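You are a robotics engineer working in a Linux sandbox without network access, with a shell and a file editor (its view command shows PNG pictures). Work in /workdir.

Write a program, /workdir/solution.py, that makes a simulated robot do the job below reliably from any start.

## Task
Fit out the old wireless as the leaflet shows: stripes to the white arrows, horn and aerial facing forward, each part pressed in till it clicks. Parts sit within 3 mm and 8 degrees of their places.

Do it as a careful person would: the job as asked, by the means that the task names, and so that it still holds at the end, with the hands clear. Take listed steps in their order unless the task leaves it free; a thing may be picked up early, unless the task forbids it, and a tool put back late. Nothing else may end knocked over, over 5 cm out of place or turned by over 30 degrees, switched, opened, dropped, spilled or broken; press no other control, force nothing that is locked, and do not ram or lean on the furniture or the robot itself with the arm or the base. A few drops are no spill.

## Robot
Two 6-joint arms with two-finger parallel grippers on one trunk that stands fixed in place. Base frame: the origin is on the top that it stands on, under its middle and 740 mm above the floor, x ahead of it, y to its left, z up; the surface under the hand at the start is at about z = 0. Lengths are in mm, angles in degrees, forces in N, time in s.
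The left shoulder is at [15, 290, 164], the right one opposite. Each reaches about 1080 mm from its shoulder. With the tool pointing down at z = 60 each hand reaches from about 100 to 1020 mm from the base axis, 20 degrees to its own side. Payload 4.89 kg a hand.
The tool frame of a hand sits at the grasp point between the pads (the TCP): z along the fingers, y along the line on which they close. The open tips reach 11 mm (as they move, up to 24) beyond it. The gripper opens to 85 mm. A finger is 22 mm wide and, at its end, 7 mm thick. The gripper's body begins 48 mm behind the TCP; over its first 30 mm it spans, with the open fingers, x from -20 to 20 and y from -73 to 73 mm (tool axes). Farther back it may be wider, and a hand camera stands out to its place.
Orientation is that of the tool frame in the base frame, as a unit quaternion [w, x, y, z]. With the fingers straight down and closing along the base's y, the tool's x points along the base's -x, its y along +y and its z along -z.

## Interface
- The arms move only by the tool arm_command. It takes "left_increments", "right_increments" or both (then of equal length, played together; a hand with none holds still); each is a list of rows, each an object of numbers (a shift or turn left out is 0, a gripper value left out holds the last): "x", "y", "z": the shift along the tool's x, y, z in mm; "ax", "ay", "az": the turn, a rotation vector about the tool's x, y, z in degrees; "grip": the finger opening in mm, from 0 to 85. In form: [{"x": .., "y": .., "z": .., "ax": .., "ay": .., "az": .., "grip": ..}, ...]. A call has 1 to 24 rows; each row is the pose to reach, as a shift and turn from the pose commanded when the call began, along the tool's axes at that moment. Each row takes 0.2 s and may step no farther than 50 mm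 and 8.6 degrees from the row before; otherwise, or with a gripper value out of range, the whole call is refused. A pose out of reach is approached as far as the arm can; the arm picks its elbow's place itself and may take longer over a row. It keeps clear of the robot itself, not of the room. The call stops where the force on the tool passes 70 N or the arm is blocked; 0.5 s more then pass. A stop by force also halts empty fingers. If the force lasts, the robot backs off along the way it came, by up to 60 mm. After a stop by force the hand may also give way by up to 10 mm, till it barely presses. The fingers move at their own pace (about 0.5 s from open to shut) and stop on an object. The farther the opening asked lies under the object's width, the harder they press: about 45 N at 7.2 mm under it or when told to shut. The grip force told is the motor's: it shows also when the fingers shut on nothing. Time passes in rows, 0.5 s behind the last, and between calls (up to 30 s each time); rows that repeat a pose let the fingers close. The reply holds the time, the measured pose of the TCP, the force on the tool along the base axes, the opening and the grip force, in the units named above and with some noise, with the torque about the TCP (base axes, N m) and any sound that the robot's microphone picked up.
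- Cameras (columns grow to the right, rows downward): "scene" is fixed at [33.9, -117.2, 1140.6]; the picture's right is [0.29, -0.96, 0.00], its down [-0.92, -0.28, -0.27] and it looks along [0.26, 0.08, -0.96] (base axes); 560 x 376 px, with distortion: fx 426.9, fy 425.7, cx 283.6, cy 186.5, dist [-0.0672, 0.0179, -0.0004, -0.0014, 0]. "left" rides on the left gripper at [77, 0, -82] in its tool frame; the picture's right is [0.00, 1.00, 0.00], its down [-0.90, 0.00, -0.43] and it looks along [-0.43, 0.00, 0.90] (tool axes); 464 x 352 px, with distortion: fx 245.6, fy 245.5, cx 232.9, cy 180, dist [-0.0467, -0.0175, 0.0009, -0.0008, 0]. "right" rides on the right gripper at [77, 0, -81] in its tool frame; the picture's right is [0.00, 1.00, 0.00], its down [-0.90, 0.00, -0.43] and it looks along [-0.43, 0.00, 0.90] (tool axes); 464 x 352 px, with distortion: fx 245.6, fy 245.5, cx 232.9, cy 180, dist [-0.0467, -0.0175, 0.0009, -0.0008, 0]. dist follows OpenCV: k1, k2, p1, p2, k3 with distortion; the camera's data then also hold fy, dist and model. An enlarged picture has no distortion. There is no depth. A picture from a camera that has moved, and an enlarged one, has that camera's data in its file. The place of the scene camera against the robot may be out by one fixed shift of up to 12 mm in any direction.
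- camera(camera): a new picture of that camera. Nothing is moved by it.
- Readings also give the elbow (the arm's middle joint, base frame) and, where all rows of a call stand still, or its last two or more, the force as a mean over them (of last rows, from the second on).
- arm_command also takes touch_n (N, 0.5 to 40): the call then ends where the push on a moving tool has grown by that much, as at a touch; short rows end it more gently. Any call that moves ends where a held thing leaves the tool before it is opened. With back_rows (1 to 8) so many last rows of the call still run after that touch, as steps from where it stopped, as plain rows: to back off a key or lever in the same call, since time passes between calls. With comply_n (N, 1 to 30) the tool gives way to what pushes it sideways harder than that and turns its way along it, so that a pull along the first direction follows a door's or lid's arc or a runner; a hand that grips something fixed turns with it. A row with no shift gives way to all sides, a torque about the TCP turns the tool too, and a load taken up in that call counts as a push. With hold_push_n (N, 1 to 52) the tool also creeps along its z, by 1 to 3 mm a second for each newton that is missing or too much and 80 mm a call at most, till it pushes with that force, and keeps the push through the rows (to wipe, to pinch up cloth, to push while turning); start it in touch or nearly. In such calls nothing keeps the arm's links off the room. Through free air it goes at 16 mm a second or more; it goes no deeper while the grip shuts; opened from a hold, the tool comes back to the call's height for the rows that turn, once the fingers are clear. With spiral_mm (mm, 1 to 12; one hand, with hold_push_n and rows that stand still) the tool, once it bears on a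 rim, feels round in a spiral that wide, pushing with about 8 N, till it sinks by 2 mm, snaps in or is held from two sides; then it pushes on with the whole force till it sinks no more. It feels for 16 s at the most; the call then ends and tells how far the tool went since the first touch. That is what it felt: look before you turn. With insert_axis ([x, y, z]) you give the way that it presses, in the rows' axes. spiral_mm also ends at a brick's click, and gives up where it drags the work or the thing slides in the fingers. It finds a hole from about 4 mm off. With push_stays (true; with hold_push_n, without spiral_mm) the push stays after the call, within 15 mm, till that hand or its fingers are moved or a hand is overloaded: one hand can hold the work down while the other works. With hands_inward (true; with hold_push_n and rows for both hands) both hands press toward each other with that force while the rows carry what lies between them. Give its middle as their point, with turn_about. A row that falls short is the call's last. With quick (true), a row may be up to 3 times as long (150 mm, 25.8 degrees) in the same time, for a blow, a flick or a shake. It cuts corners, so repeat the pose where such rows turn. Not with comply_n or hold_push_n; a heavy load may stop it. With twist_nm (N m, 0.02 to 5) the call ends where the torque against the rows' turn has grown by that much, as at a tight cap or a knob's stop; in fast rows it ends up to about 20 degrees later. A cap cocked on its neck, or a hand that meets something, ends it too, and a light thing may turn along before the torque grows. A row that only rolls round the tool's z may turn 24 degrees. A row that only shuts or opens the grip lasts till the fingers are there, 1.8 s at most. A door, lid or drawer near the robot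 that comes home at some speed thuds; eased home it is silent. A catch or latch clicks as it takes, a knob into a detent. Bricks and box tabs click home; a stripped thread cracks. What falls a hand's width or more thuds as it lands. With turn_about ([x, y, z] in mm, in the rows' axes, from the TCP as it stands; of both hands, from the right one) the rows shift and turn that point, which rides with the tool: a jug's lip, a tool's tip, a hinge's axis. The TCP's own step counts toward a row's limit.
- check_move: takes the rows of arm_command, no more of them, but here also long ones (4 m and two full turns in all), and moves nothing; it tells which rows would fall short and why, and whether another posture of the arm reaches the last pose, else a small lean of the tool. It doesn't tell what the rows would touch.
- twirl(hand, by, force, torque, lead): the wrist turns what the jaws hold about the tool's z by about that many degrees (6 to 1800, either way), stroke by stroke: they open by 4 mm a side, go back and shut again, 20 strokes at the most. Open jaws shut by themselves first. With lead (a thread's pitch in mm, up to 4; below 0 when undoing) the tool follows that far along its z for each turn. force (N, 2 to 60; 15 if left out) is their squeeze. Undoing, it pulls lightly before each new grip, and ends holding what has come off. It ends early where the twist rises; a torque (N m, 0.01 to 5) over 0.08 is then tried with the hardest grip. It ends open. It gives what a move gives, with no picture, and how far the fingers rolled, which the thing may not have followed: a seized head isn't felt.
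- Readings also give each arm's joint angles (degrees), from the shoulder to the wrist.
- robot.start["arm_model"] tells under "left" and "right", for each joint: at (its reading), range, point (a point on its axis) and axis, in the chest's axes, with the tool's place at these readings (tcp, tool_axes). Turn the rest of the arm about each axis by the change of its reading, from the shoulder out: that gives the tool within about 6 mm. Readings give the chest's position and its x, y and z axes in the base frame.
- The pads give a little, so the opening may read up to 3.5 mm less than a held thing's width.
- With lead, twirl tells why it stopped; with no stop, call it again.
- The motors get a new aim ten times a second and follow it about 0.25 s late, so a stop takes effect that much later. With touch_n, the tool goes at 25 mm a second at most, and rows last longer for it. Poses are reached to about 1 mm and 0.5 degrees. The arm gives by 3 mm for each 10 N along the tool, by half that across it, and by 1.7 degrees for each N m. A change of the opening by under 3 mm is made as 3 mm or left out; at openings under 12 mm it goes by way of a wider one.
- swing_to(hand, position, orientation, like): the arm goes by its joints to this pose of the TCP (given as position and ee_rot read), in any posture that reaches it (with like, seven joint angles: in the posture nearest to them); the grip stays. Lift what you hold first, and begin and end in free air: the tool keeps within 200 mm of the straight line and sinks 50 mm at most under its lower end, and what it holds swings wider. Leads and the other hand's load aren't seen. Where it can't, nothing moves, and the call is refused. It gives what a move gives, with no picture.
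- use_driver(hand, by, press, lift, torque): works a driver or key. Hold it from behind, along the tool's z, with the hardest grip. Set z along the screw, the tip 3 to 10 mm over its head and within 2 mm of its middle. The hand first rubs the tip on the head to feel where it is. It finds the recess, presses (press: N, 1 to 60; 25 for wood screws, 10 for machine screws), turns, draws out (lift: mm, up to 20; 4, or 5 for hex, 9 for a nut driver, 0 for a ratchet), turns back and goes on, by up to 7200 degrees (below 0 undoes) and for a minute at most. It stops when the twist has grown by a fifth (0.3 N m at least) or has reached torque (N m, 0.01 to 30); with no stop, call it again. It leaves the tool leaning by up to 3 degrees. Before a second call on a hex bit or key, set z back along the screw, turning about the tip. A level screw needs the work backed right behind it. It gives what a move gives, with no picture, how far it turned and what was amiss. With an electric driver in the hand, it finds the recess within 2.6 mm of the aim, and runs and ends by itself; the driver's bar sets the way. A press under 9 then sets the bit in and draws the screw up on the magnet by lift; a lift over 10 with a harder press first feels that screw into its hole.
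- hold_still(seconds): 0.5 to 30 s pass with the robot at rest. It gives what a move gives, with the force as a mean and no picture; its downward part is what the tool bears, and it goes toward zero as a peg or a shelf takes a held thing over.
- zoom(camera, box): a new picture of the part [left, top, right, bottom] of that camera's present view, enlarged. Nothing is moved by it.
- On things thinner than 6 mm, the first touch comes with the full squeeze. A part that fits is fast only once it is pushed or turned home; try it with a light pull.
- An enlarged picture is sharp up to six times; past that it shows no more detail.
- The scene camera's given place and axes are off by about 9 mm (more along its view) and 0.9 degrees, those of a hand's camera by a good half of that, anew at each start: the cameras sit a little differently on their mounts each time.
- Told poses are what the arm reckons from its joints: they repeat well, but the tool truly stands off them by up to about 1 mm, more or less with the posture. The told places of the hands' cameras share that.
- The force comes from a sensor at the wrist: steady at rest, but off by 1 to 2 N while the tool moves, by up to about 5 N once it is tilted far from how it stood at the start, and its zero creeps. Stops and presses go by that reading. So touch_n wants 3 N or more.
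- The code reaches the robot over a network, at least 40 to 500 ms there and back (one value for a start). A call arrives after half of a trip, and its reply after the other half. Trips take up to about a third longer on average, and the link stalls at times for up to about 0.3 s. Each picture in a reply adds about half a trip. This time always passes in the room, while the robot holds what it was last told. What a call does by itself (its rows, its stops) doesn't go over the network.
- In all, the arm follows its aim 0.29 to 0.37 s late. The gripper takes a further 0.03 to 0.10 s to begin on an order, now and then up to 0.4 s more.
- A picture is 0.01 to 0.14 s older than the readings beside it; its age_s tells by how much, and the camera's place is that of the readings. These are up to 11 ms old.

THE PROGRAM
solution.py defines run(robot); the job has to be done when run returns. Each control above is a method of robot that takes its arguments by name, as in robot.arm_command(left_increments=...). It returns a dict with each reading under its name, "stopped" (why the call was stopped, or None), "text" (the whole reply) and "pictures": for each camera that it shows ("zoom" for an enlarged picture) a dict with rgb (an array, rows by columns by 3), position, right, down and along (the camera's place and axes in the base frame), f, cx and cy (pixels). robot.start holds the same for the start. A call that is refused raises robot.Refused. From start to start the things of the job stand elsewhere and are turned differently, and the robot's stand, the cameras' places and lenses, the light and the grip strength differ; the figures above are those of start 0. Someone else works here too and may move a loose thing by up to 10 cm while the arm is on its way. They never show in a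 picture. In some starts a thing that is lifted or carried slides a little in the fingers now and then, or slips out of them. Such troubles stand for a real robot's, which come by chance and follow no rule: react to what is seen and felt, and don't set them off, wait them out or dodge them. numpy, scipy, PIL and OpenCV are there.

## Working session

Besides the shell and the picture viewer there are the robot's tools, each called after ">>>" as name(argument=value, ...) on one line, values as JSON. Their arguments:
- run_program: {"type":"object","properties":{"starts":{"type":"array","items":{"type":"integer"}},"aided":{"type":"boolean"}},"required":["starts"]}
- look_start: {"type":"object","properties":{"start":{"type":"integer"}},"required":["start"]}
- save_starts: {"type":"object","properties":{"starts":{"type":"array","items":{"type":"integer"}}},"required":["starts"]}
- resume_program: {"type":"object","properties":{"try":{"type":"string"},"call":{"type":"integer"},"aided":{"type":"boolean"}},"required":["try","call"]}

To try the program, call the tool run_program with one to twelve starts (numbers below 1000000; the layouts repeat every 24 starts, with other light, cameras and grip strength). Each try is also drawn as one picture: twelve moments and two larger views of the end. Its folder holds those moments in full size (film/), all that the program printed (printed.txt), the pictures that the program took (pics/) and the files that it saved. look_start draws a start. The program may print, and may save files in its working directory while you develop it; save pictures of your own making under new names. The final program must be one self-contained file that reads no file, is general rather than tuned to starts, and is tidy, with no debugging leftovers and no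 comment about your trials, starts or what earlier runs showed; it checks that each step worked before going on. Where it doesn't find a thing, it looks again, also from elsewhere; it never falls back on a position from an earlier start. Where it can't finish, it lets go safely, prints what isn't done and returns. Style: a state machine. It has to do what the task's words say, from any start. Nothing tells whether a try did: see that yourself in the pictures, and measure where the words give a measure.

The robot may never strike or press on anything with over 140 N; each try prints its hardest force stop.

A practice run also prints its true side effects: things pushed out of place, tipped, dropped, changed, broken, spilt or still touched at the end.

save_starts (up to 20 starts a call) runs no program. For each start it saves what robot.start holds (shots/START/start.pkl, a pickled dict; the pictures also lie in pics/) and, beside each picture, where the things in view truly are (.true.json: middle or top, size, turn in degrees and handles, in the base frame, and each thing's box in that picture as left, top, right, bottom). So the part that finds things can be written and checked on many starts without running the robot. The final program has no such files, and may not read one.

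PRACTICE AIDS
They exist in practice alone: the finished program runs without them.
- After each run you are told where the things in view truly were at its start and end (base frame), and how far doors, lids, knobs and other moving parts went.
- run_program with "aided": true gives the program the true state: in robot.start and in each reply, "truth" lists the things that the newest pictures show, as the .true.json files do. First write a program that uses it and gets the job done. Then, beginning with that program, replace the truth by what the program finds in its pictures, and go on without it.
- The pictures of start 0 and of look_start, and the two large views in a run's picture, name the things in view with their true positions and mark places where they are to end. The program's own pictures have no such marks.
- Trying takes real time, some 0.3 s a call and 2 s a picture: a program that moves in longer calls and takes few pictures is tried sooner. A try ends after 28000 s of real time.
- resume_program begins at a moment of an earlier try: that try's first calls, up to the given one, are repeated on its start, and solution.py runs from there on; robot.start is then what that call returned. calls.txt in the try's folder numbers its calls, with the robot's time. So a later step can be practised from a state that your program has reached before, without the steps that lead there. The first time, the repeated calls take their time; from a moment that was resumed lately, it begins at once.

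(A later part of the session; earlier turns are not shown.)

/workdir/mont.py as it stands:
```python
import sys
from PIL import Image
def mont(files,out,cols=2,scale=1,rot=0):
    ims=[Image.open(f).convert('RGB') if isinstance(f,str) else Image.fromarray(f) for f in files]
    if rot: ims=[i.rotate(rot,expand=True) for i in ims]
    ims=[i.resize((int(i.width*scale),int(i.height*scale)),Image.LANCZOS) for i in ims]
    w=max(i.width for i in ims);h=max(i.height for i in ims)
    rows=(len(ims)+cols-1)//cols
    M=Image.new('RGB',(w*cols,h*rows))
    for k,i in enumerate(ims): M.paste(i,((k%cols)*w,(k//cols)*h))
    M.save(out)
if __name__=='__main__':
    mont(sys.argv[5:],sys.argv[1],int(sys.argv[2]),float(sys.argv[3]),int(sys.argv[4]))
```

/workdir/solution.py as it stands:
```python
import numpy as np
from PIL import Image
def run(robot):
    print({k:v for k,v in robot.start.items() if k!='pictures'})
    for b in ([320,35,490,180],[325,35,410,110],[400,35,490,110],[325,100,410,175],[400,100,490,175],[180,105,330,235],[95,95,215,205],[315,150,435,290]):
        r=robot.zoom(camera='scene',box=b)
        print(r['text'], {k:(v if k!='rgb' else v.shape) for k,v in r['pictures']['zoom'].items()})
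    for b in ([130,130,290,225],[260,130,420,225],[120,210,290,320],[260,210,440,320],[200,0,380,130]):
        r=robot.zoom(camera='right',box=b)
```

View /workdir/v/a.png

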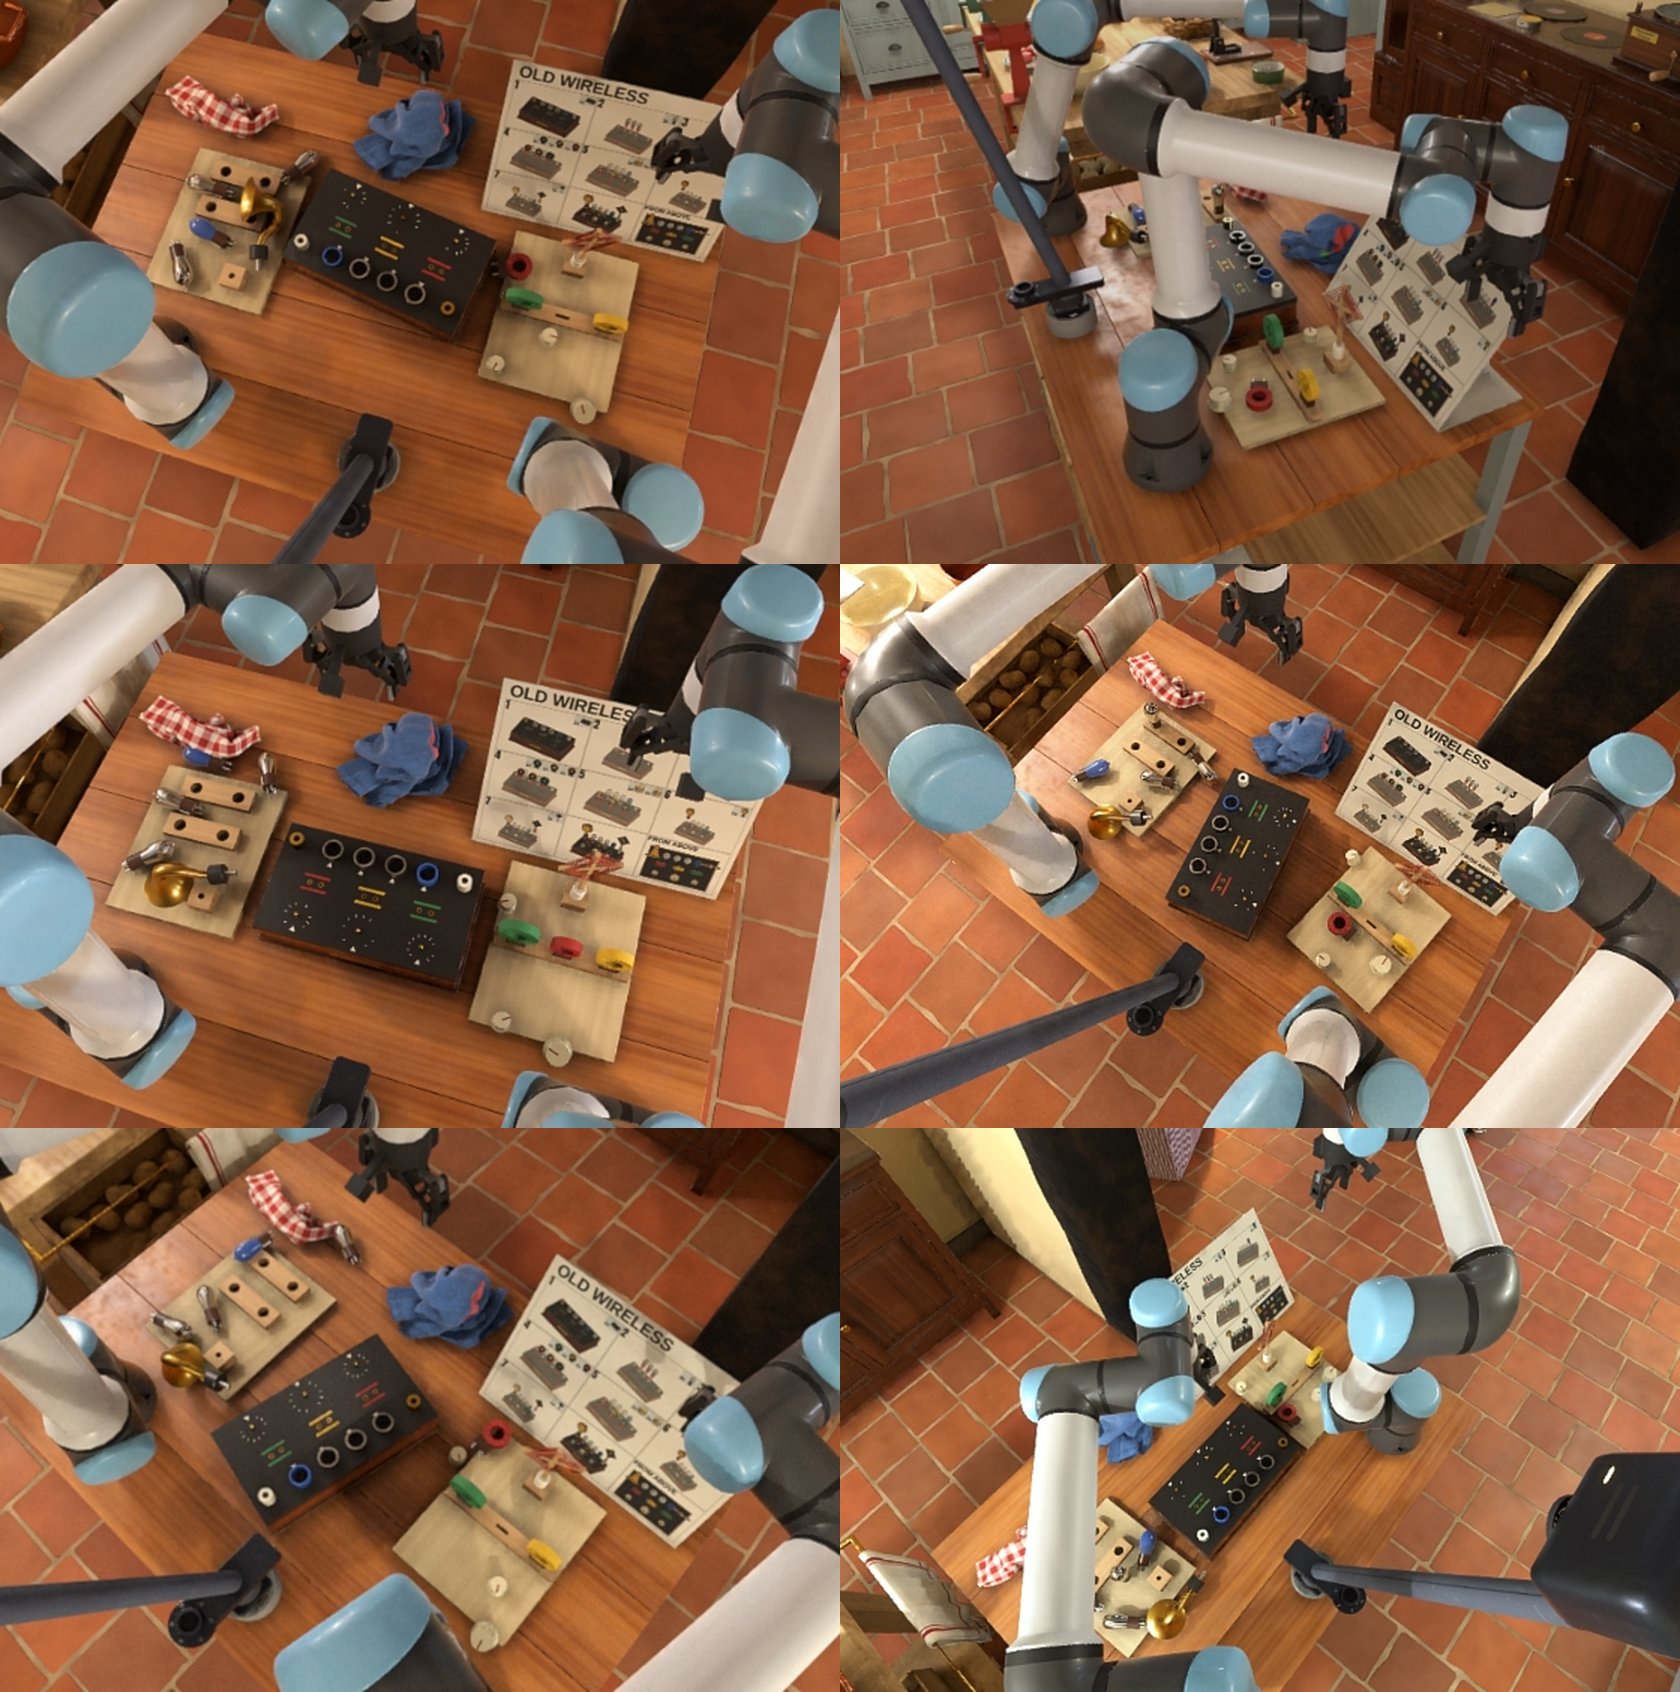

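View /workdir/v/b.png

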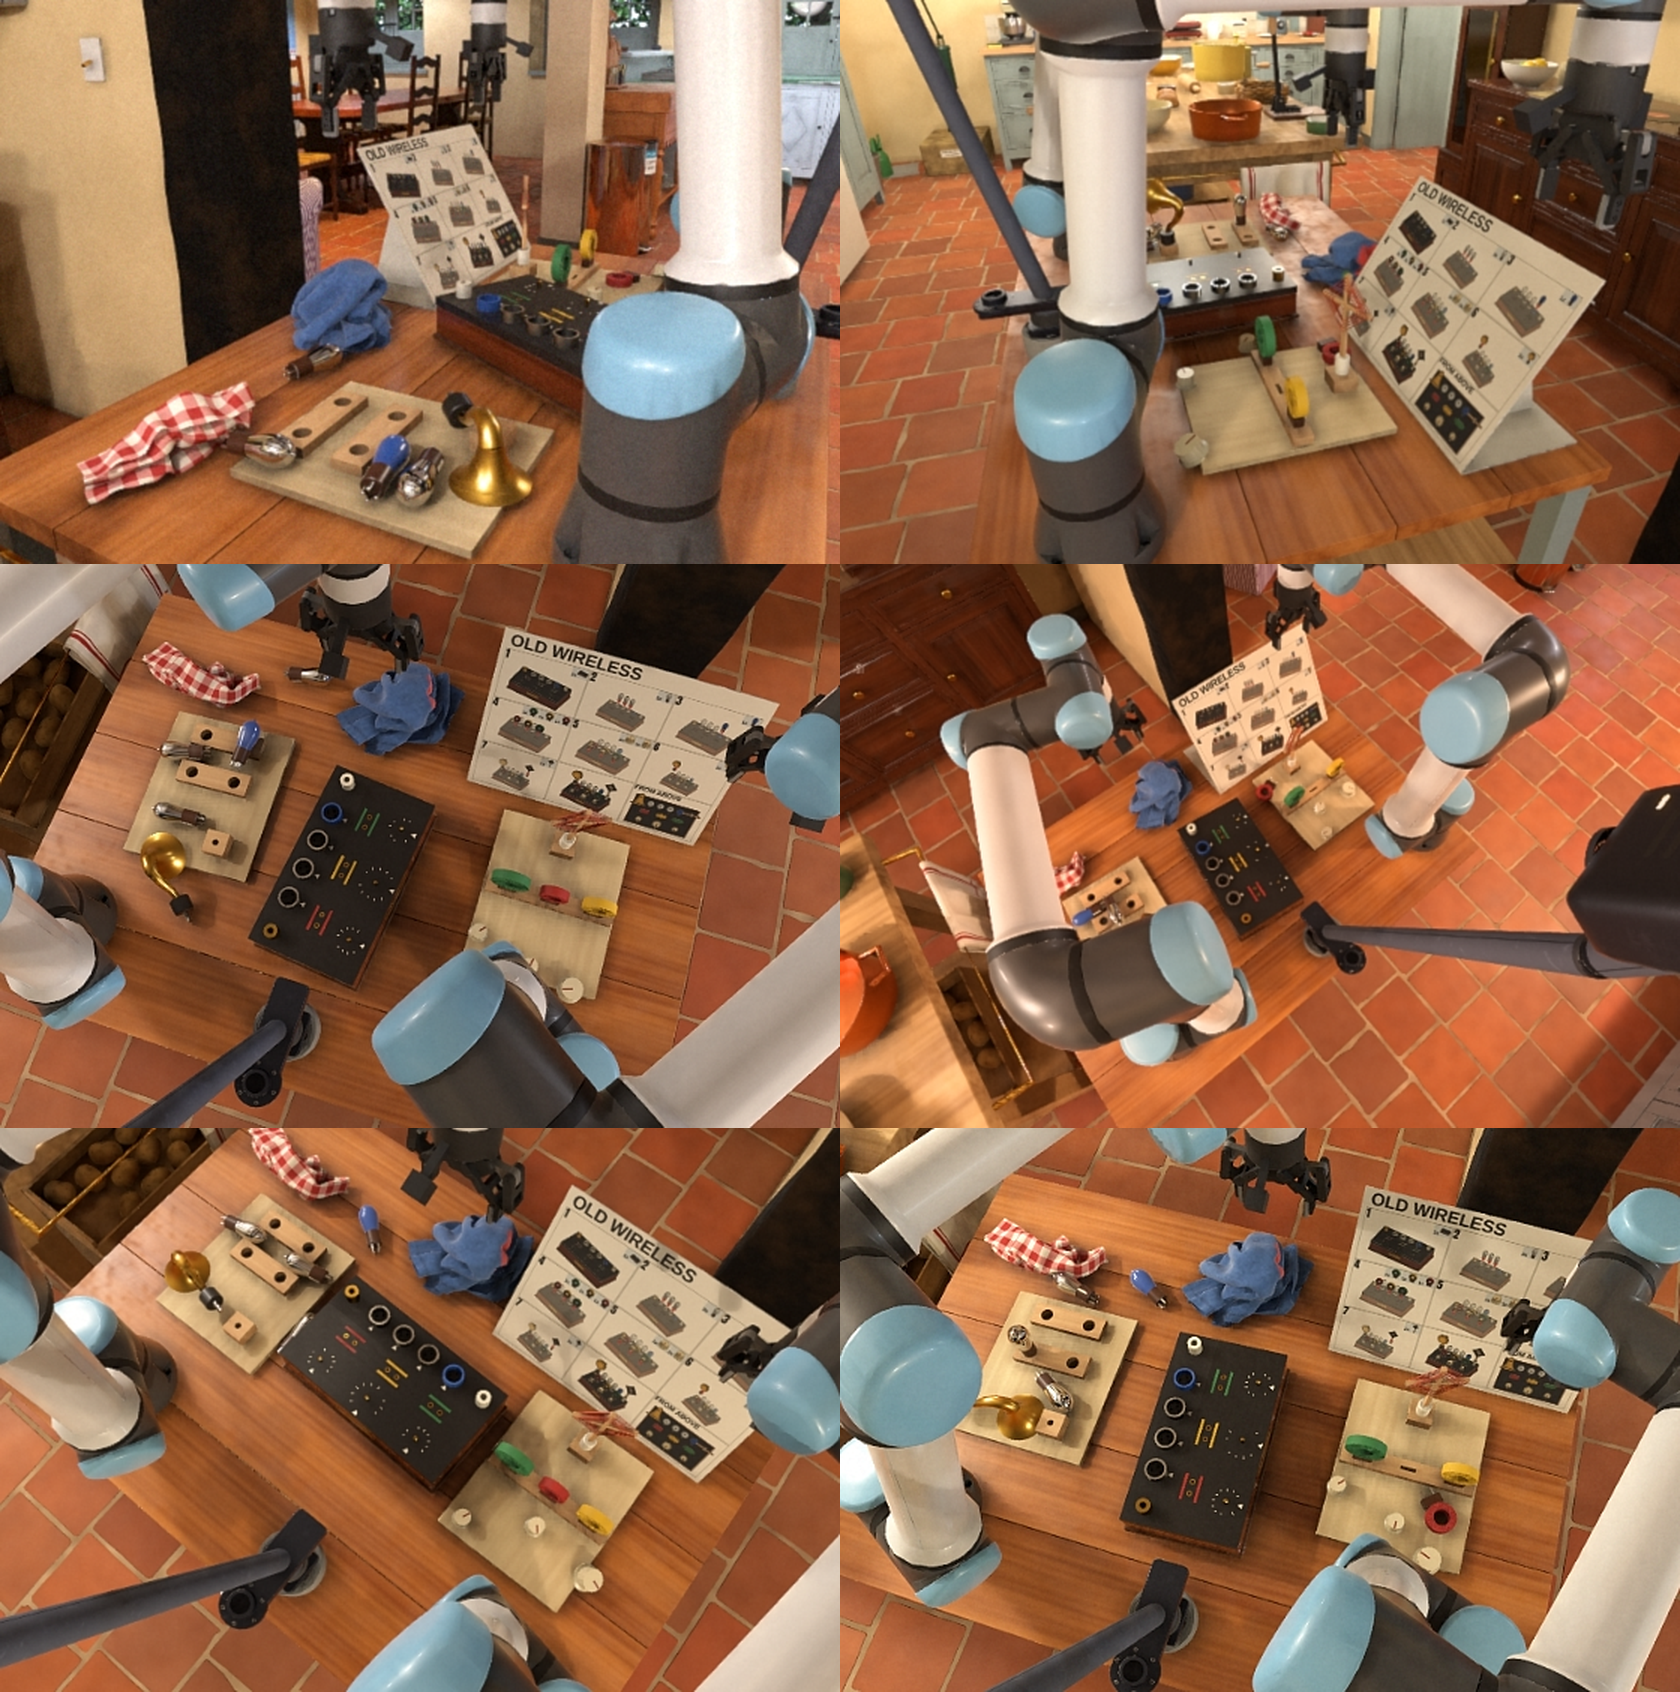

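```bash
cd /workdir; cat > lib0.py <<'E'
import numpy as np, time, pickle
from scipy.spatial.transform import Rotation as Rot
def pose(R=None,p=(0,0,0)):
    T=np.eye(4)
    if R is not None: T[:3,:3]=R
    T[:3,3]=p
    return T
def inv(T):
    return pose(T[:3,:3].T,-T[:3,:3].T@T[:3,3])
def rv(v): return Rot.from_rotvec(np.radians(v)).as_matrix()
DOWN=np.diag([-1.,1,-1])
def down(yaw=0,pitch=0): return rv([0,0,yaw])@DOWN@rv([0,pitch,0])
class Bot:
    def __init__(s,robot):
        s.r=robot; s.last=robot.start; s.log=[]
    def T(s,h):
        q=s.last[h+'_ee_rot']
        return pose(Rot.from_quat([q[1],q[2],q[3],q[0]]).as_matrix(),s.last[h+'_position'])
    def cmd(s,h,rows,**kw):
        t=time.time()
        s.last=s.r.arm_command(**{h+'_increments':rows},**kw)
        if s.last['stopped']: print('STOP',h,s.last['stopped'])
        s.dt=time.time()-t
        return s.last
    def rows(s,h,T,step=45,turn=8,grip=None):
        D=inv(s.T(h))@T
        w=np.degrees(Rot.from_matrix(D[:3,:3]).as_rotvec());p=D[:3,3]
        n=int(max(1,np.ceil(np.linalg.norm(p)/step),np.ceil(np.linalg.norm(w)/turn)))
        rows=[dict(zip(('x','y','z','ax','ay','az'),map(float,np.r_[p,w]*(k+1)/n))) for k in range(n)]
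        if grip is not None:
            for r in rows: r['grip']=float(grip)
        return rows
    def move(s,h,T,step=45,turn=8,grip=None,**kw):
        for _ in range(4):
            rows=s.rows(h,T,step,turn,grip)
            s.cmd(h,rows[:24],**kw)
            if len(rows)<=24 or s.last['stopped']: break
        D=inv(T)@s.T(h)
        e=np.linalg.norm(D[:3,3]),np.degrees(Rot.from_matrix(D[:3,:3]).magnitude())
        if e[0]>3 or e[1]>2: print('short',h,np.round(e,1),s.last['text'][-300:])
        return e
    def grip(s,h,w): return s.cmd(h,[{'grip':float(w)}])
    def cam_pose(s,target,dist,yaw=0,lean=0):
        R=down(yaw,25.5-lean)
        along=R@np.array([-.43,0,.903])
        return pose(R,np.array(target)-along*dist-R@np.array([77,0,-82.]))
    def keep(s,r,name,h,tag):
        p=dict(r['pictures'][name]); p['tool']=s.T(h) if h in('left','right') else None; p['hand']=h; p['tag']=tag; p['truth']=r.get('truth')
        p['width']=s.last.get(h+'_width'); p['joints']=s.last.get(h+'_joint angles')
        s.log.append(p); return p
    def pic(s,h,tag=''):
        return s.keep(s.r.camera(camera=h),h,h,tag)
    def zoom(s,h,box,tag=''):
        return s.keep(s.r.zoom(camera=h,box=[float(b) for b in box]),'zoom',h,tag)
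    def zoom_at(s,h,pt,half,tag=''):
        T=s.T(h); c=inv(T)@np.r_[pt,1]; d=c[:3]-[77,0,-82]
        z=d@[-.43,0,.903];u=232.9+245.6*d[1]/z;v=180+245.6*(d@[-.903,0,-.43])/z
        r=245.6*half/z
        return s.zoom(h,[max(0,u-r*1.32),max(0,v-r),min(464,u+r*1.32),min(352,v+r)],tag)
    def save(s,name='log.pkl'): pickle.dump(s.log,open(name,'wb'))
E
cat > body.py <<'E'
def run(robot):
    b=Bot(robot)
    t0=time.time()
    b.move('right',pose(down(),[350,-450,380])); print(b.dt,list(b.last.keys()),list(b.last['pictures'].keys()))
    for yaw,lean in ((0,0),(60,20),(-60,20),(0,30)):
        b.move('left',b.cam_pose([353,71,70],330,yaw,lean)); print(b.dt,b.last['left_joint angles'])
        t=time.time(); b.pic('left','set'); print('pic',time.time()-t)
        t=time.time(); b.zoom_at('left',[353,71,70],140,'setz'); print('zoom',time.time()-t)
    b.move('left',b.cam_pose([330,360,20],380,0,0)); b.pic('left','valves')
    b.zoom_at('left',[330,360,20],170)
    for p in ([478,288,22],[388,437,27],[232,433,27],[302,401,27]): b.zoom_at('left',p,60)
    b.zoom_at('left',[345,306,34],95)
    print(time.time()-t0, b.last['time_s'])
    b.save()
E
cat lib0.py body.py > solution.py
```

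```text
(no output)
```

>>> run_program(starts=[0], aided=true)

```text
start 0: the program ran to its end; ended at 18 s after 21 calls; force stops 0; side effects: none; picture: runs/003_start0/film.png
truly, at the start (base frame, mm): wireless set middle [353.0, 71.0, 47.0], turned 81.0 degrees; radio valve middle [478.0, 288.0, 22.0], turned 59.0 degrees; radio valve middle [388.0, 437.0, 27.0], turned -26.0 degrees; radio valve middle [232.0, 433.0, 27.0], turned 101.0 degrees; output valve middle [302.0, 401.0, 27.0], turned -39.0 degrees; plug-in coil middle [395.0, -142.0, 20.0], turned 22.0 degrees; plug-in coil middle [330.0, -325.0, 55.0], turned -90.0 degrees; plug-in coil middle [330.0, -175.0, 58.0], turned -90.0 degrees; small knob middle [290.0, -236.0, 23.0], turned -3.0 degrees; large tuning knob middle [181.0, -324.0, 20.0], turned 120.0 degrees; small knob middle [218.0, -160.0, 23.0], turned -106.0 degrees; loudspeaker horn middle [345.0, 306.0, 34.0], turned -89.0 degrees; frame aerial middle [430.0, -250.0, 110.0], turned -70.0 degrees; blue t-shirt middle [602.0, 96.0, 32.0], its own corners (two of the hem, then the upper outer ends) [[681.0, 100.0, 1.0], [609.0, 92.0, 1.0], [553.0, 194.0, 1.0], [657.0, 19.0, 1.0]], the middle of its top edge [518.0, 118.0, 5.0], 20% lying open; leaflet middle [596.0, -266.0, 133.0], turned -88.0 degrees; coil board middle [330.0, -250.0, 18.0], turned -90.0 degrees
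truly, at the end (base frame, mm): wireless set middle [353.0, 71.0, 47.0], turned 81.0 degrees; radio valve middle [478.0, 288.0, 22.0], turned 59.0 degrees; radio valve middle [388.0, 437.0, 27.0], turned -26.0 degrees; radio valve middle [232.0, 433.0, 27.0], turned 101.0 degrees; output valve middle [302.0, 401.0, 27.0], turned -39.0 degrees; plug-in coil middle [395.0, -142.0, 20.0], turned 22.0 degrees; plug-in coil middle [330.0, -325.0, 55.0], turned -90.0 degrees; plug-in coil middle [330.0, -175.0, 58.0], turned -90.0 degrees; small knob middle [290.0, -236.0, 23.0], turned -3.0 degrees; large tuning knob middle [181.0, -324.0, 20.0], turned 120.0 degrees; small knob middle [218.0, -160.0, 23.0], turned -106.0 degrees; loudspeaker horn middle [345.0, 306.0, 34.0], turned -89.0 degrees; frame aerial middle [430.0, -250.0, 110.0], turned -70.0 degrees; valve board middle [327.0, 381.0, 18.0], turned -90.0 degrees; checked napkin middle [548.0, 484.0, 25.0], its own corners [[570.0, 482.0, 12.0], [569.0, 369.0, 4.0], [550.0, 597.0, 32.0], [583.0, 545.0, 0.0]], 19% lying open; coil board middle [330.0, -250.0, 18.0], turned -90.0 degrees
1.1680538654327393 ['stopped', 'text', 'time_s', 'left_position', 'left_ee_rot', 'left_wrist_force', 'left_torque', 'left_width', 'left_finger_force', 'left_joint angles', 'left_elbow', 'right_position', 'right_ee_rot', 'right_wrist_force', 'right_torque', 'right_width', 'right_finger_force', 'right_joint angles', 'right_elbow', "right joints allow a turn about the tool's z of", 'chest position', 'chest axes', 'truth', 'pictures'] []
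1.210251808166504 [24.9, 7.5, 0.0, 87.4, 71.8, 79.5, 22.8]
pic 0.5306158065795898
zoom 0.503211259841919
1.657799482345581 [35.4, -5.9, 0.0, 104.0, 98.3, 84.2, 95.3]
pic 0.666071891784668
zoom 0.4660530090332031
2.5460119247436523 [31.6, -10.3, 0.0, 106.4, 91.4, 92.6, -28.1]
pic 0.5259790420532227
zoom 0.4485201835632324
1.6795096397399902 [41.7, -15.3, 0.0, 113.8, 101.8, 93.4, 41.6]
pic 0.6697769165039062
zoom 0.4285457134246826
17.373817205429077 16.5
```

```bash
cd /workdir; R=$(ls -d runs/* | tail -1); ls $R $R/pics | tr '\n' ' '; cat $R/printed.txt; head -c 1200 $R/calls.txt
```

```text
runs/003_start0: calls.txt film film.png log.pkl pics printed.txt solution.py  runs/003_start0/pics: 000_left.json 000_left.png 000_right.json 000_right.png 000_scene.json 000_scene.png 003_left.json 003_left.png 004_zoom.json 004_zoom.png 007_left.json 007_left.png 008_zoom.json 008_zoom.png 010_left.json 010_left.png 011_zoom.json 011_zoom.png 014_left.json 014_left.png 015_zoom.json 015_zoom.png 017_left.json 017_left.png 018_zoom.json 018_zoom.png 019_zoom.json 019_zoom.png 020_zoom.json 020_zoom.png 021_zoom.json 021_zoom.png 022_zoom.json 022_zoom.png 023_zoom.json 023_zoom.png 1.1680538654327393 ['stopped', 'text', 'time_s', 'left_position', 'left_ee_rot', 'left_wrist_force', 'left_torque', 'left_width', 'left_finger_force', 'left_joint angles', 'left_elbow', 'right_position', 'right_ee_rot', 'right_wrist_force', 'right_torque', 'right_width', 'right_finger_force', 'right_joint angles', 'right_elbow', "right joints allow a turn about the tool's z of", 'chest position', 'chest axes', 'truth', 'pictures'] []
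1.210251808166504 [24.9, 7.5, 0.0, 87.4, 71.8, 79.5, 22.8]
pic 0.5306158065795898
zoom 0.503211259841919
1.657799482345581 [35.4, -5.9, 0.0, 104.0, 98.3, 84.2, 95.3]
pic 0.666071891784668
zoom 0.4660530090332031
2.5460119247436523 [31.6, -10.3, 0.0, 106.4, 91.4, 92.6, -28.1]
pic 0.5259790420532227
zoom 0.4485201835632324
1.6795096397399902 [41.7, -15.3, 0.0, 113.8, 101.8, 93.4, 41.6]
pic 0.6697769165039062
zoom 0.4285457134246826
17.373817205429077 16.5
1 1.6 s arm_command
2 3.3 s arm_command
3 3.4 s camera
4 3.7 s zoom
5 6.2 s arm_command
6 6.5 s camera
7 6.7 s zoom
8 10.7 s arm_command
9 10.9 s camera
10 11.1 s zoom
11 13.7 s arm_command
12 13.9 s camera
13 14.2 s zoom
14 16.5 s arm_command
15 16.7 s camera
16 17.0 s zoom
17 17.2 s zoom
18 17.5 s zoom
19 17.8 s zoom
20 18.1 s zoom
21 18.3 s zoom
```

```bash
cd /workdir; P=runs/003_start0/pics; python3 mont.py v/a.png 2 1.5 0 $P/003_left.png $P/004_zoom.png $P/014_left.png $P/008_zoom.png;  python3 mont.py v/b.png 3 1.15 0 $P/018_zoom.png $P/019_zoom.png $P/02[0123]_zoom.png; cat $P/019_zoom.json
```

```text
{"position": [330.9, 360.0, 398.7], "right": [0.0039, 1.0, -0.0008], "down": [1.0, -0.0039, -0.0033], "along": [-0.0033, -0.0008, -1.0], "f": 1068.6, "cx": 433.9, "cy": -252.2, "age_s": 0.109}
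```

View /workdir/v/a.png

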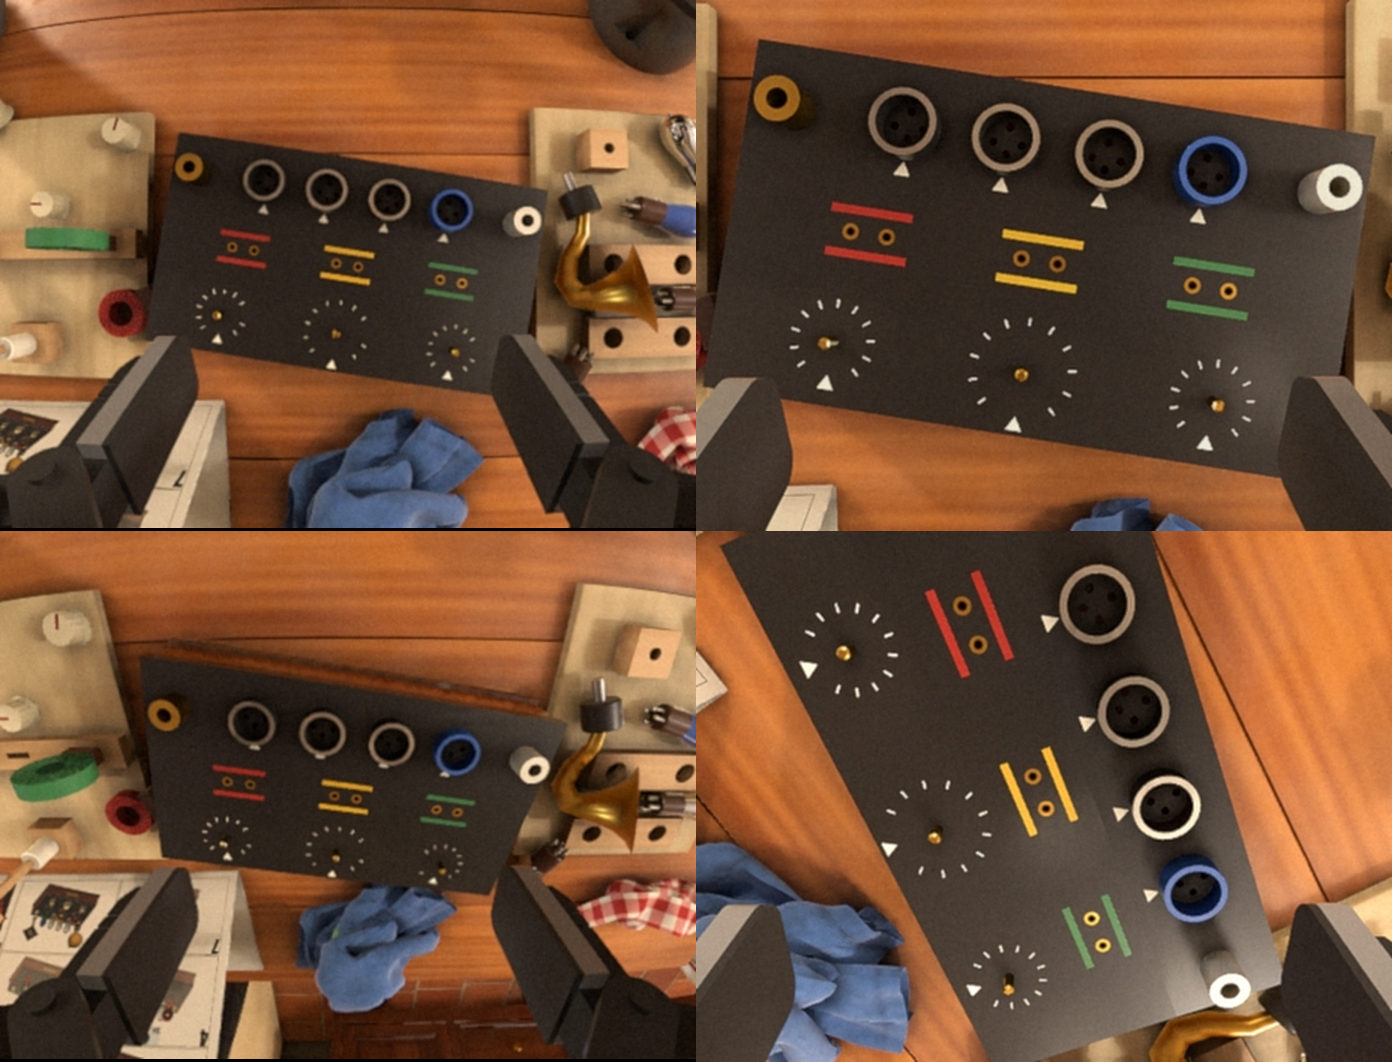

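View /workdir/v/b.png

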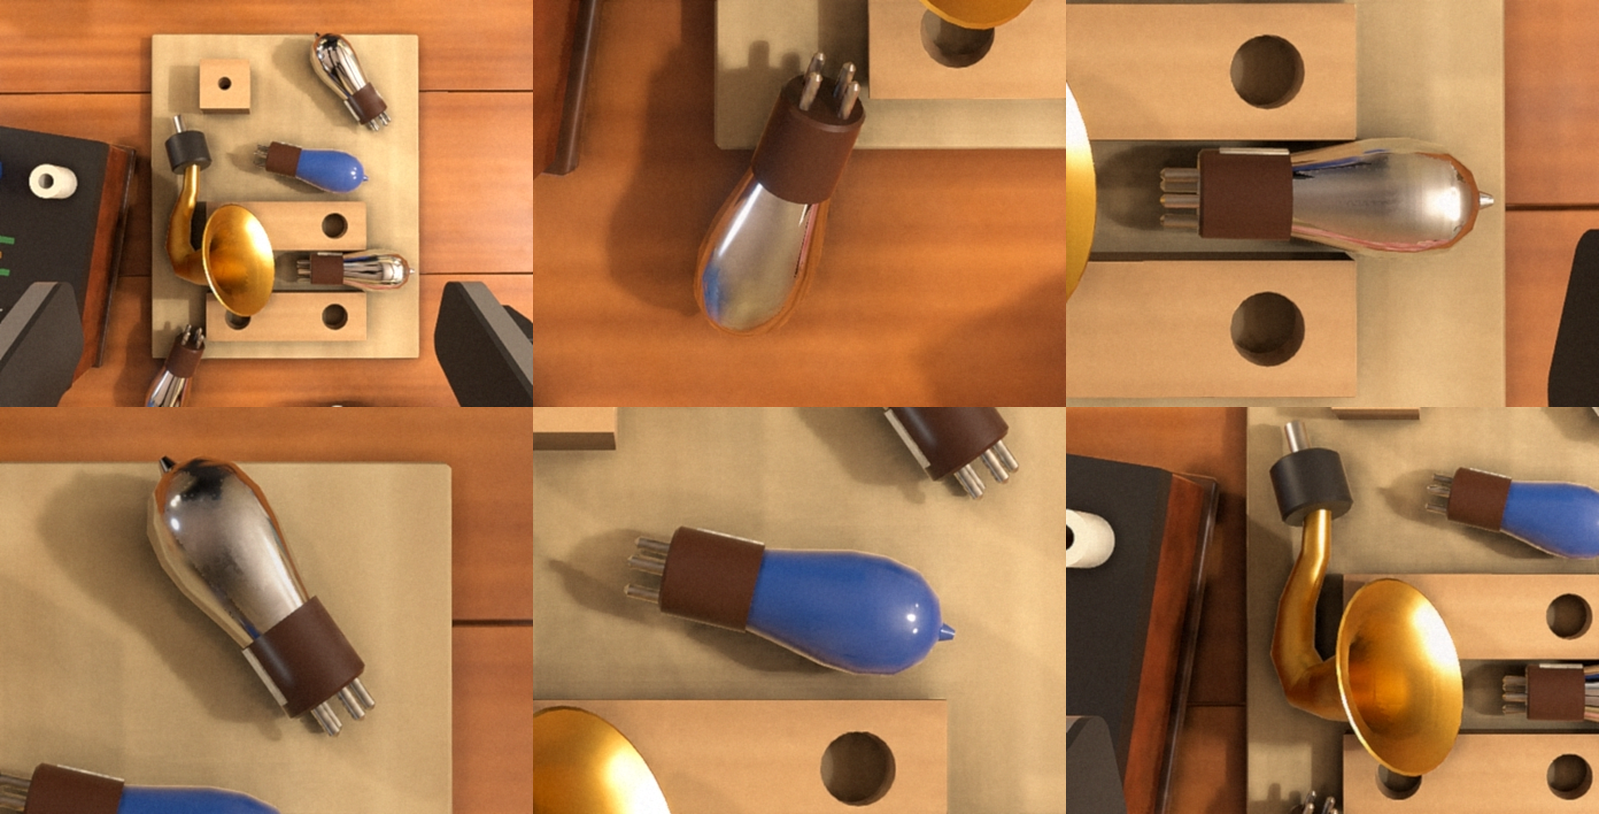

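```bash
cd /workdir; cat > body.py <<'E'
def run(robot):
    b=Bot(robot)
    tr={}
    tr={(t['name'],i):t for i,t in enumerate(robot.start['truth'])}
    def find(n): return [t for k,t in tr.items() if k[0]==n]
    st=find('wireless set')[0]; c=np.array(st['centre']); c[2]=70; R=rv([0,0,st['yaw']])
    def setviews(h,views):
        for yaw,lean,d in views:
            b.move(h,b.cam_pose(c,d,yaw,lean)); b.pic(h,'set')
            b.zoom_at(h,c,150,'setz')
            for x in (-105,0,105): b.zoom_at(h,c+R@[x,0,0],85,'setq')
    b.move('right',pose(down(),[350,-450,380]))
    setviews('left',((0,0,330),(70,25,300),(-70,25,300),(0,35,300),(140,20,300)))
    b.move('left',b.cam_pose([330,360,20],380,0,0))
    horn=find('loudspeaker horn')[0]['centre']
    for yaw,lean in ((0,0),(70,35),(-70,35),(0,35),(150,30)):
        b.move('left',b.cam_pose(horn,330,yaw,lean)); b.pic('left','valves'); b.zoom_at('left',horn,95,'horn')
        for t in find('output valve')+find('radio valve')[:1]: b.zoom_at('left',t['centre'],55,'valve')
    b.move('left',pose(down(),[350,450,380]))
    setviews('right',((0,0,330),(70,25,300),(-70,25,300),(0,35,300),(-140,20,300)))
    for yaw,lean,d in ((0,0,460),(60,35,460),(-60,35,460),(0,40,440)):
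        b.move('right',b.cam_pose([320,-240,30],d,yaw,lean)); b.pic('right','coils')
        for t in find('plug-in coil'): b.zoom_at('right',t['centre'],52,'coil')
        for t in find('small knob')[:1]+find('large tuning knob'): b.zoom_at('right',t['centre'],40,'knob')
        b.zoom_at('right',find('frame aerial')[0]['centre'],100,'aerial')
    b.save()
E
cat lib0.py body.py > solution.py
```

```text
(no output)
```

>>> run_program(starts=[0,2], aided=true)

```text
start 0: the program ran to its end; ended at 100 s after 120 calls; force stops 0; side effects: none; picture: runs/004_start0/film.png
truly, at the start (base frame, mm): wireless set middle [353.0, 71.0, 47.0], turned 81.0 degrees; radio valve middle [478.0, 288.0, 22.0], turned 59.0 degrees; radio valve middle [388.0, 437.0, 27.0], turned -26.0 degrees; radio valve middle [232.0, 433.0, 27.0], turned 101.0 degrees; output valve middle [302.0, 401.0, 27.0], turned -39.0 degrees; plug-in coil middle [395.0, -142.0, 20.0], turned 22.0 degrees; plug-in coil middle [330.0, -325.0, 55.0], turned -90.0 degrees; plug-in coil middle [330.0, -175.0, 58.0], turned -90.0 degrees; small knob middle [290.0, -236.0, 23.0], turned -3.0 degrees; large tuning knob middle [181.0, -324.0, 20.0], turned 120.0 degrees; small knob middle [218.0, -160.0, 23.0], turned -106.0 degrees; loudspeaker horn middle [345.0, 306.0, 34.0], turned -89.0 degrees; frame aerial middle [430.0, -250.0, 110.0], turned -70.0 degrees; blue t-shirt middle [602.0, 96.0, 32.0], its own corners (two of the hem, then the upper outer ends) [[681.0, 100.0, 1.0], [609.0, 92.0, 1.0], [553.0, 194.0, 1.0], [657.0, 19.0, 1.0]], the middle of its top edge [518.0, 118.0, 5.0], 20% lying open; leaflet middle [596.0, -266.0, 133.0], turned -88.0 degrees;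 coil board middle [330.0, -250.0, 18.0], turned -90.0 degrees
truly, at the end (base frame, mm): wireless set middle [353.0, 71.0, 47.0], turned 81.0 degrees; radio valve middle [478.0, 288.0, 22.0], turned 59.0 degrees; radio valve middle [388.0, 437.0, 27.0], turned -26.0 degrees; radio valve middle [232.0, 433.0, 27.0], turned 101.0 degrees; output valve middle [302.0, 401.0, 27.0], turned -39.0 degrees; plug-in coil middle [395.0, -142.0, 20.0], turned 22.0 degrees; plug-in coil middle [330.0, -325.0, 55.0], turned -90.0 degrees; plug-in coil middle [330.0, -175.0, 58.0], turned -90.0 degrees; small knob middle [290.0, -236.0, 23.0], turned -3.0 degrees; large tuning knob middle [181.0, -324.0, 20.0], turned 120.0 degrees; small knob middle [218.0, -160.0, 23.0], turned -106.0 degrees; loudspeaker horn middle [345.0, 306.0, 34.0], turned -89.0 degrees; frame aerial middle [430.0, -250.0, 110.0], turned -70.0 degrees; coil board middle [330.0, -250.0, 18.0], turned -90.0 degrees; valve board middle [327.0, 381.0, 18.0], turned -90.0 degrees; checked napkin middle [548.0, 484.0, 25.0], its own corners [[570.0, 482.0, 12.0], [569.0, 369.0, 4.0], [550.0, 597.0, 32.0], [583.0, 545.0, 0.0]], 19% lying open
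short right [ 6.7 10.4] t of reach, approached as far as the arm can: row 18 (row 18: joint 6 at its end (1 is at the shoulder); short by 7.0 mm and 10.0 degrees)
right joints allow a turn about the tool's z of: [0.0, -350.0]
chest position: [0.0, -0.1, 163.9]
chest axes: [[1.0, 0.0, 0.0], [0.0, 1.0, 0.0], [0.0, 0.0, 1.0]]
short right [22.6  7.4] hand out of reach, approached as far as the arm can: row 9 (row 9: the arm would meet the robot's body; short by 22.0 mm and 8.0 degrees)
right joints allow a turn about the tool's z of: [270.0, -80.0]
chest position: [0.0, -0.1, 163.9]
chest axes: [[1.0, 0.0, 0.0], [0.0, 1.0, 0.0], [0.0, 0.0, 1.0]]

start 2: the program ran to its end; ended at 92 s after 120 calls; force stops 0; side effects: none; picture: runs/004_start2/film.png
truly, at the start (base frame, mm): wireless set middle [318.0, 63.0, 47.0], turned -89.0 degrees; radio valve middle [296.0, 455.0, 27.0], turned -163.0 degrees; radio valve middle [402.0, 451.0, 27.0], turned -29.0 degrees; radio valve middle [506.0, 322.0, 21.0], turned -46.0 degrees; output valve middle [503.0, 445.0, 16.0], turned 1.0 degrees; plug-in coil middle [330.0, -250.0, 51.0], turned -90.0 degrees; plug-in coil middle [330.0, -325.0, 55.0], turned -90.0 degrees; plug-in coil middle [330.0, -175.0, 58.0], turned -90.0 degrees; small knob middle [389.0, -147.0, 23.0], turned -155.0 degrees; large tuning knob middle [180.0, -279.0, 19.0], turned 158.0 degrees; small knob middle [201.0, -185.0, 23.0], turned 34.0 degrees; loudspeaker horn middle [275.0, 370.0, 51.0], turned -160.0 degrees; frame aerial middle [430.0, -250.0, 110.0], turned -70.0 degrees; blue t-shirt middle [602.0, 96.0, 32.0], its own corners (two of the hem, then the upper outer ends) [[681.0, 100.0, 1.0], [609.0, 92.0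, 1.0], [553.0, 194.0, 1.0], [657.0, 19.0, 1.0]], the middle of its top edge [518.0, 118.0, 5.0], 20% lying open; leaflet middle [590.0, -266.0, 133.0], turned -89.0 degrees; coil board middle [330.0, -250.0, 18.0], turned -90.0 degrees
truly, at the end (base frame, mm): wireless set middle [318.0, 63.0, 47.0], turned -89.0 degrees; radio valve middle [296.0, 455.0, 27.0], turned -163.0 degrees; radio valve middle [402.0, 451.0, 27.0], turned -29.0 degrees; radio valve middle [506.0, 322.0, 21.0], turned -46.0 degrees; output valve middle [503.0, 445.0, 16.0], turned 1.0 degrees; plug-in coil middle [330.0, -250.0, 51.0], turned -90.0 degrees; plug-in coil middle [330.0, -325.0, 55.0], turned -90.0 degrees; plug-in coil middle [330.0, -175.0, 58.0], turned -90.0 degrees; small knob middle [389.0, -147.0, 23.0], turned -155.0 degrees; large tuning knob middle [180.0, -279.0, 19.0], turned 158.0 degrees; small knob middle [201.0, -185.0, 23.0], turned 34.0 degrees; loudspeaker horn middle [275.0, 370.0, 51.0], turned -160.0 degrees; frame aerial middle [430.0, -250.0, 110.0], turned -70.0 degrees; coil board middle [330.0, -250.0, 18.0], turned -90.0 degrees; valve board middle [340.0, 388.0, 18.0], turned -88.0 degrees; checked napkin middle [551.0, 484.0, 23.0], its own corners [[577.0, 480.0, 11.0], [573.0, 367.0, 4.0], [543.0, 597.0, 29.0], [583.0, 546.0, 0.0]], 19% lying open
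short left [97.7 73.2] t_width: 85.3
right_finger_force: 0.1
right_joint angles: [-33.3, -31.4, 0.0, 107.4, 76.0, 90.0, -33.3]
right_elbow: [-120.9, -292.1, 526.9]
left joints allow a turn about the tool's z of: [140.0, 0.0]
chest position: [-0.0, 0.1, 163.9]
chest axes: [[1.0, 0.0, 0.0], [0.0, 1.0, 0.0], [0.0, 0.0, 1.0]]
short left [65.9  3.2] t_width: 85.3
right_finger_force: 0.1
right_joint angles: [-33.3, -31.4, 0.0, 107.3, 75.9, 90.0, -33.3]
right_elbow: [-121.1, -293.1, 527.1]
left joints allow a turn about the tool's z of: [140.0, 0.0]
chest position: [-0.0, 0.1, 163.9]
chest axes: [[1.0, 0.0, 0.0], [0.0, 1.0, 0.0], [0.0, 0.0, 1.0]]
short right [ 9.2 12.9] ut of reach, approached as far as the arm can: row 17 (row 17: joint 6 at its end (1 is at the shoulder); short by 3.0 mm and 5.0 degrees)
right joints allow a turn about the tool's z of: [0.0, -350.0]
chest position: [-0.0, 0.1, 163.9]
chest axes: [[1.0, 0.0, 0.0], [0.0, 1.0, 0.0], [0.0, 0.0, 1.0]]
short right [22.3  7.6] hand out of reach, approached as far as the arm can: row 9 (row 9: the arm would meet the robot's body; short by 22.0 mm and 8.0 degrees)
right joints allow a turn about the tool's z of: [270.0, -80.0]
chest position: [-0.0, 0.1, 163.9]
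chest axes: [[1.0, 0.0, 0.0], [0.0, 1.0, 0.0], [0.0, 0.0, 1.0]]
```

```bash
cd /workdir; ls runs; python3 - <<'E'
import pickle,glob
from mont import mont
L=pickle.load(open(sorted(glob.glob('runs/*start0/log.pkl'))[-1],'rb'))
g=lambda t:[p['rgb'] for p in L if p['tag']==t]
c=g('coil');mont([c[i] for i in (0,3,6,9,5,8,11,10)]+g('knob')[2:6],'v/a.png',4,.9)
mont(g('aerial')+g('horn')[1:],'v/b.png',4,.9)
E
```

```text
002_start0
003_start0
004_start0
004_start2
```

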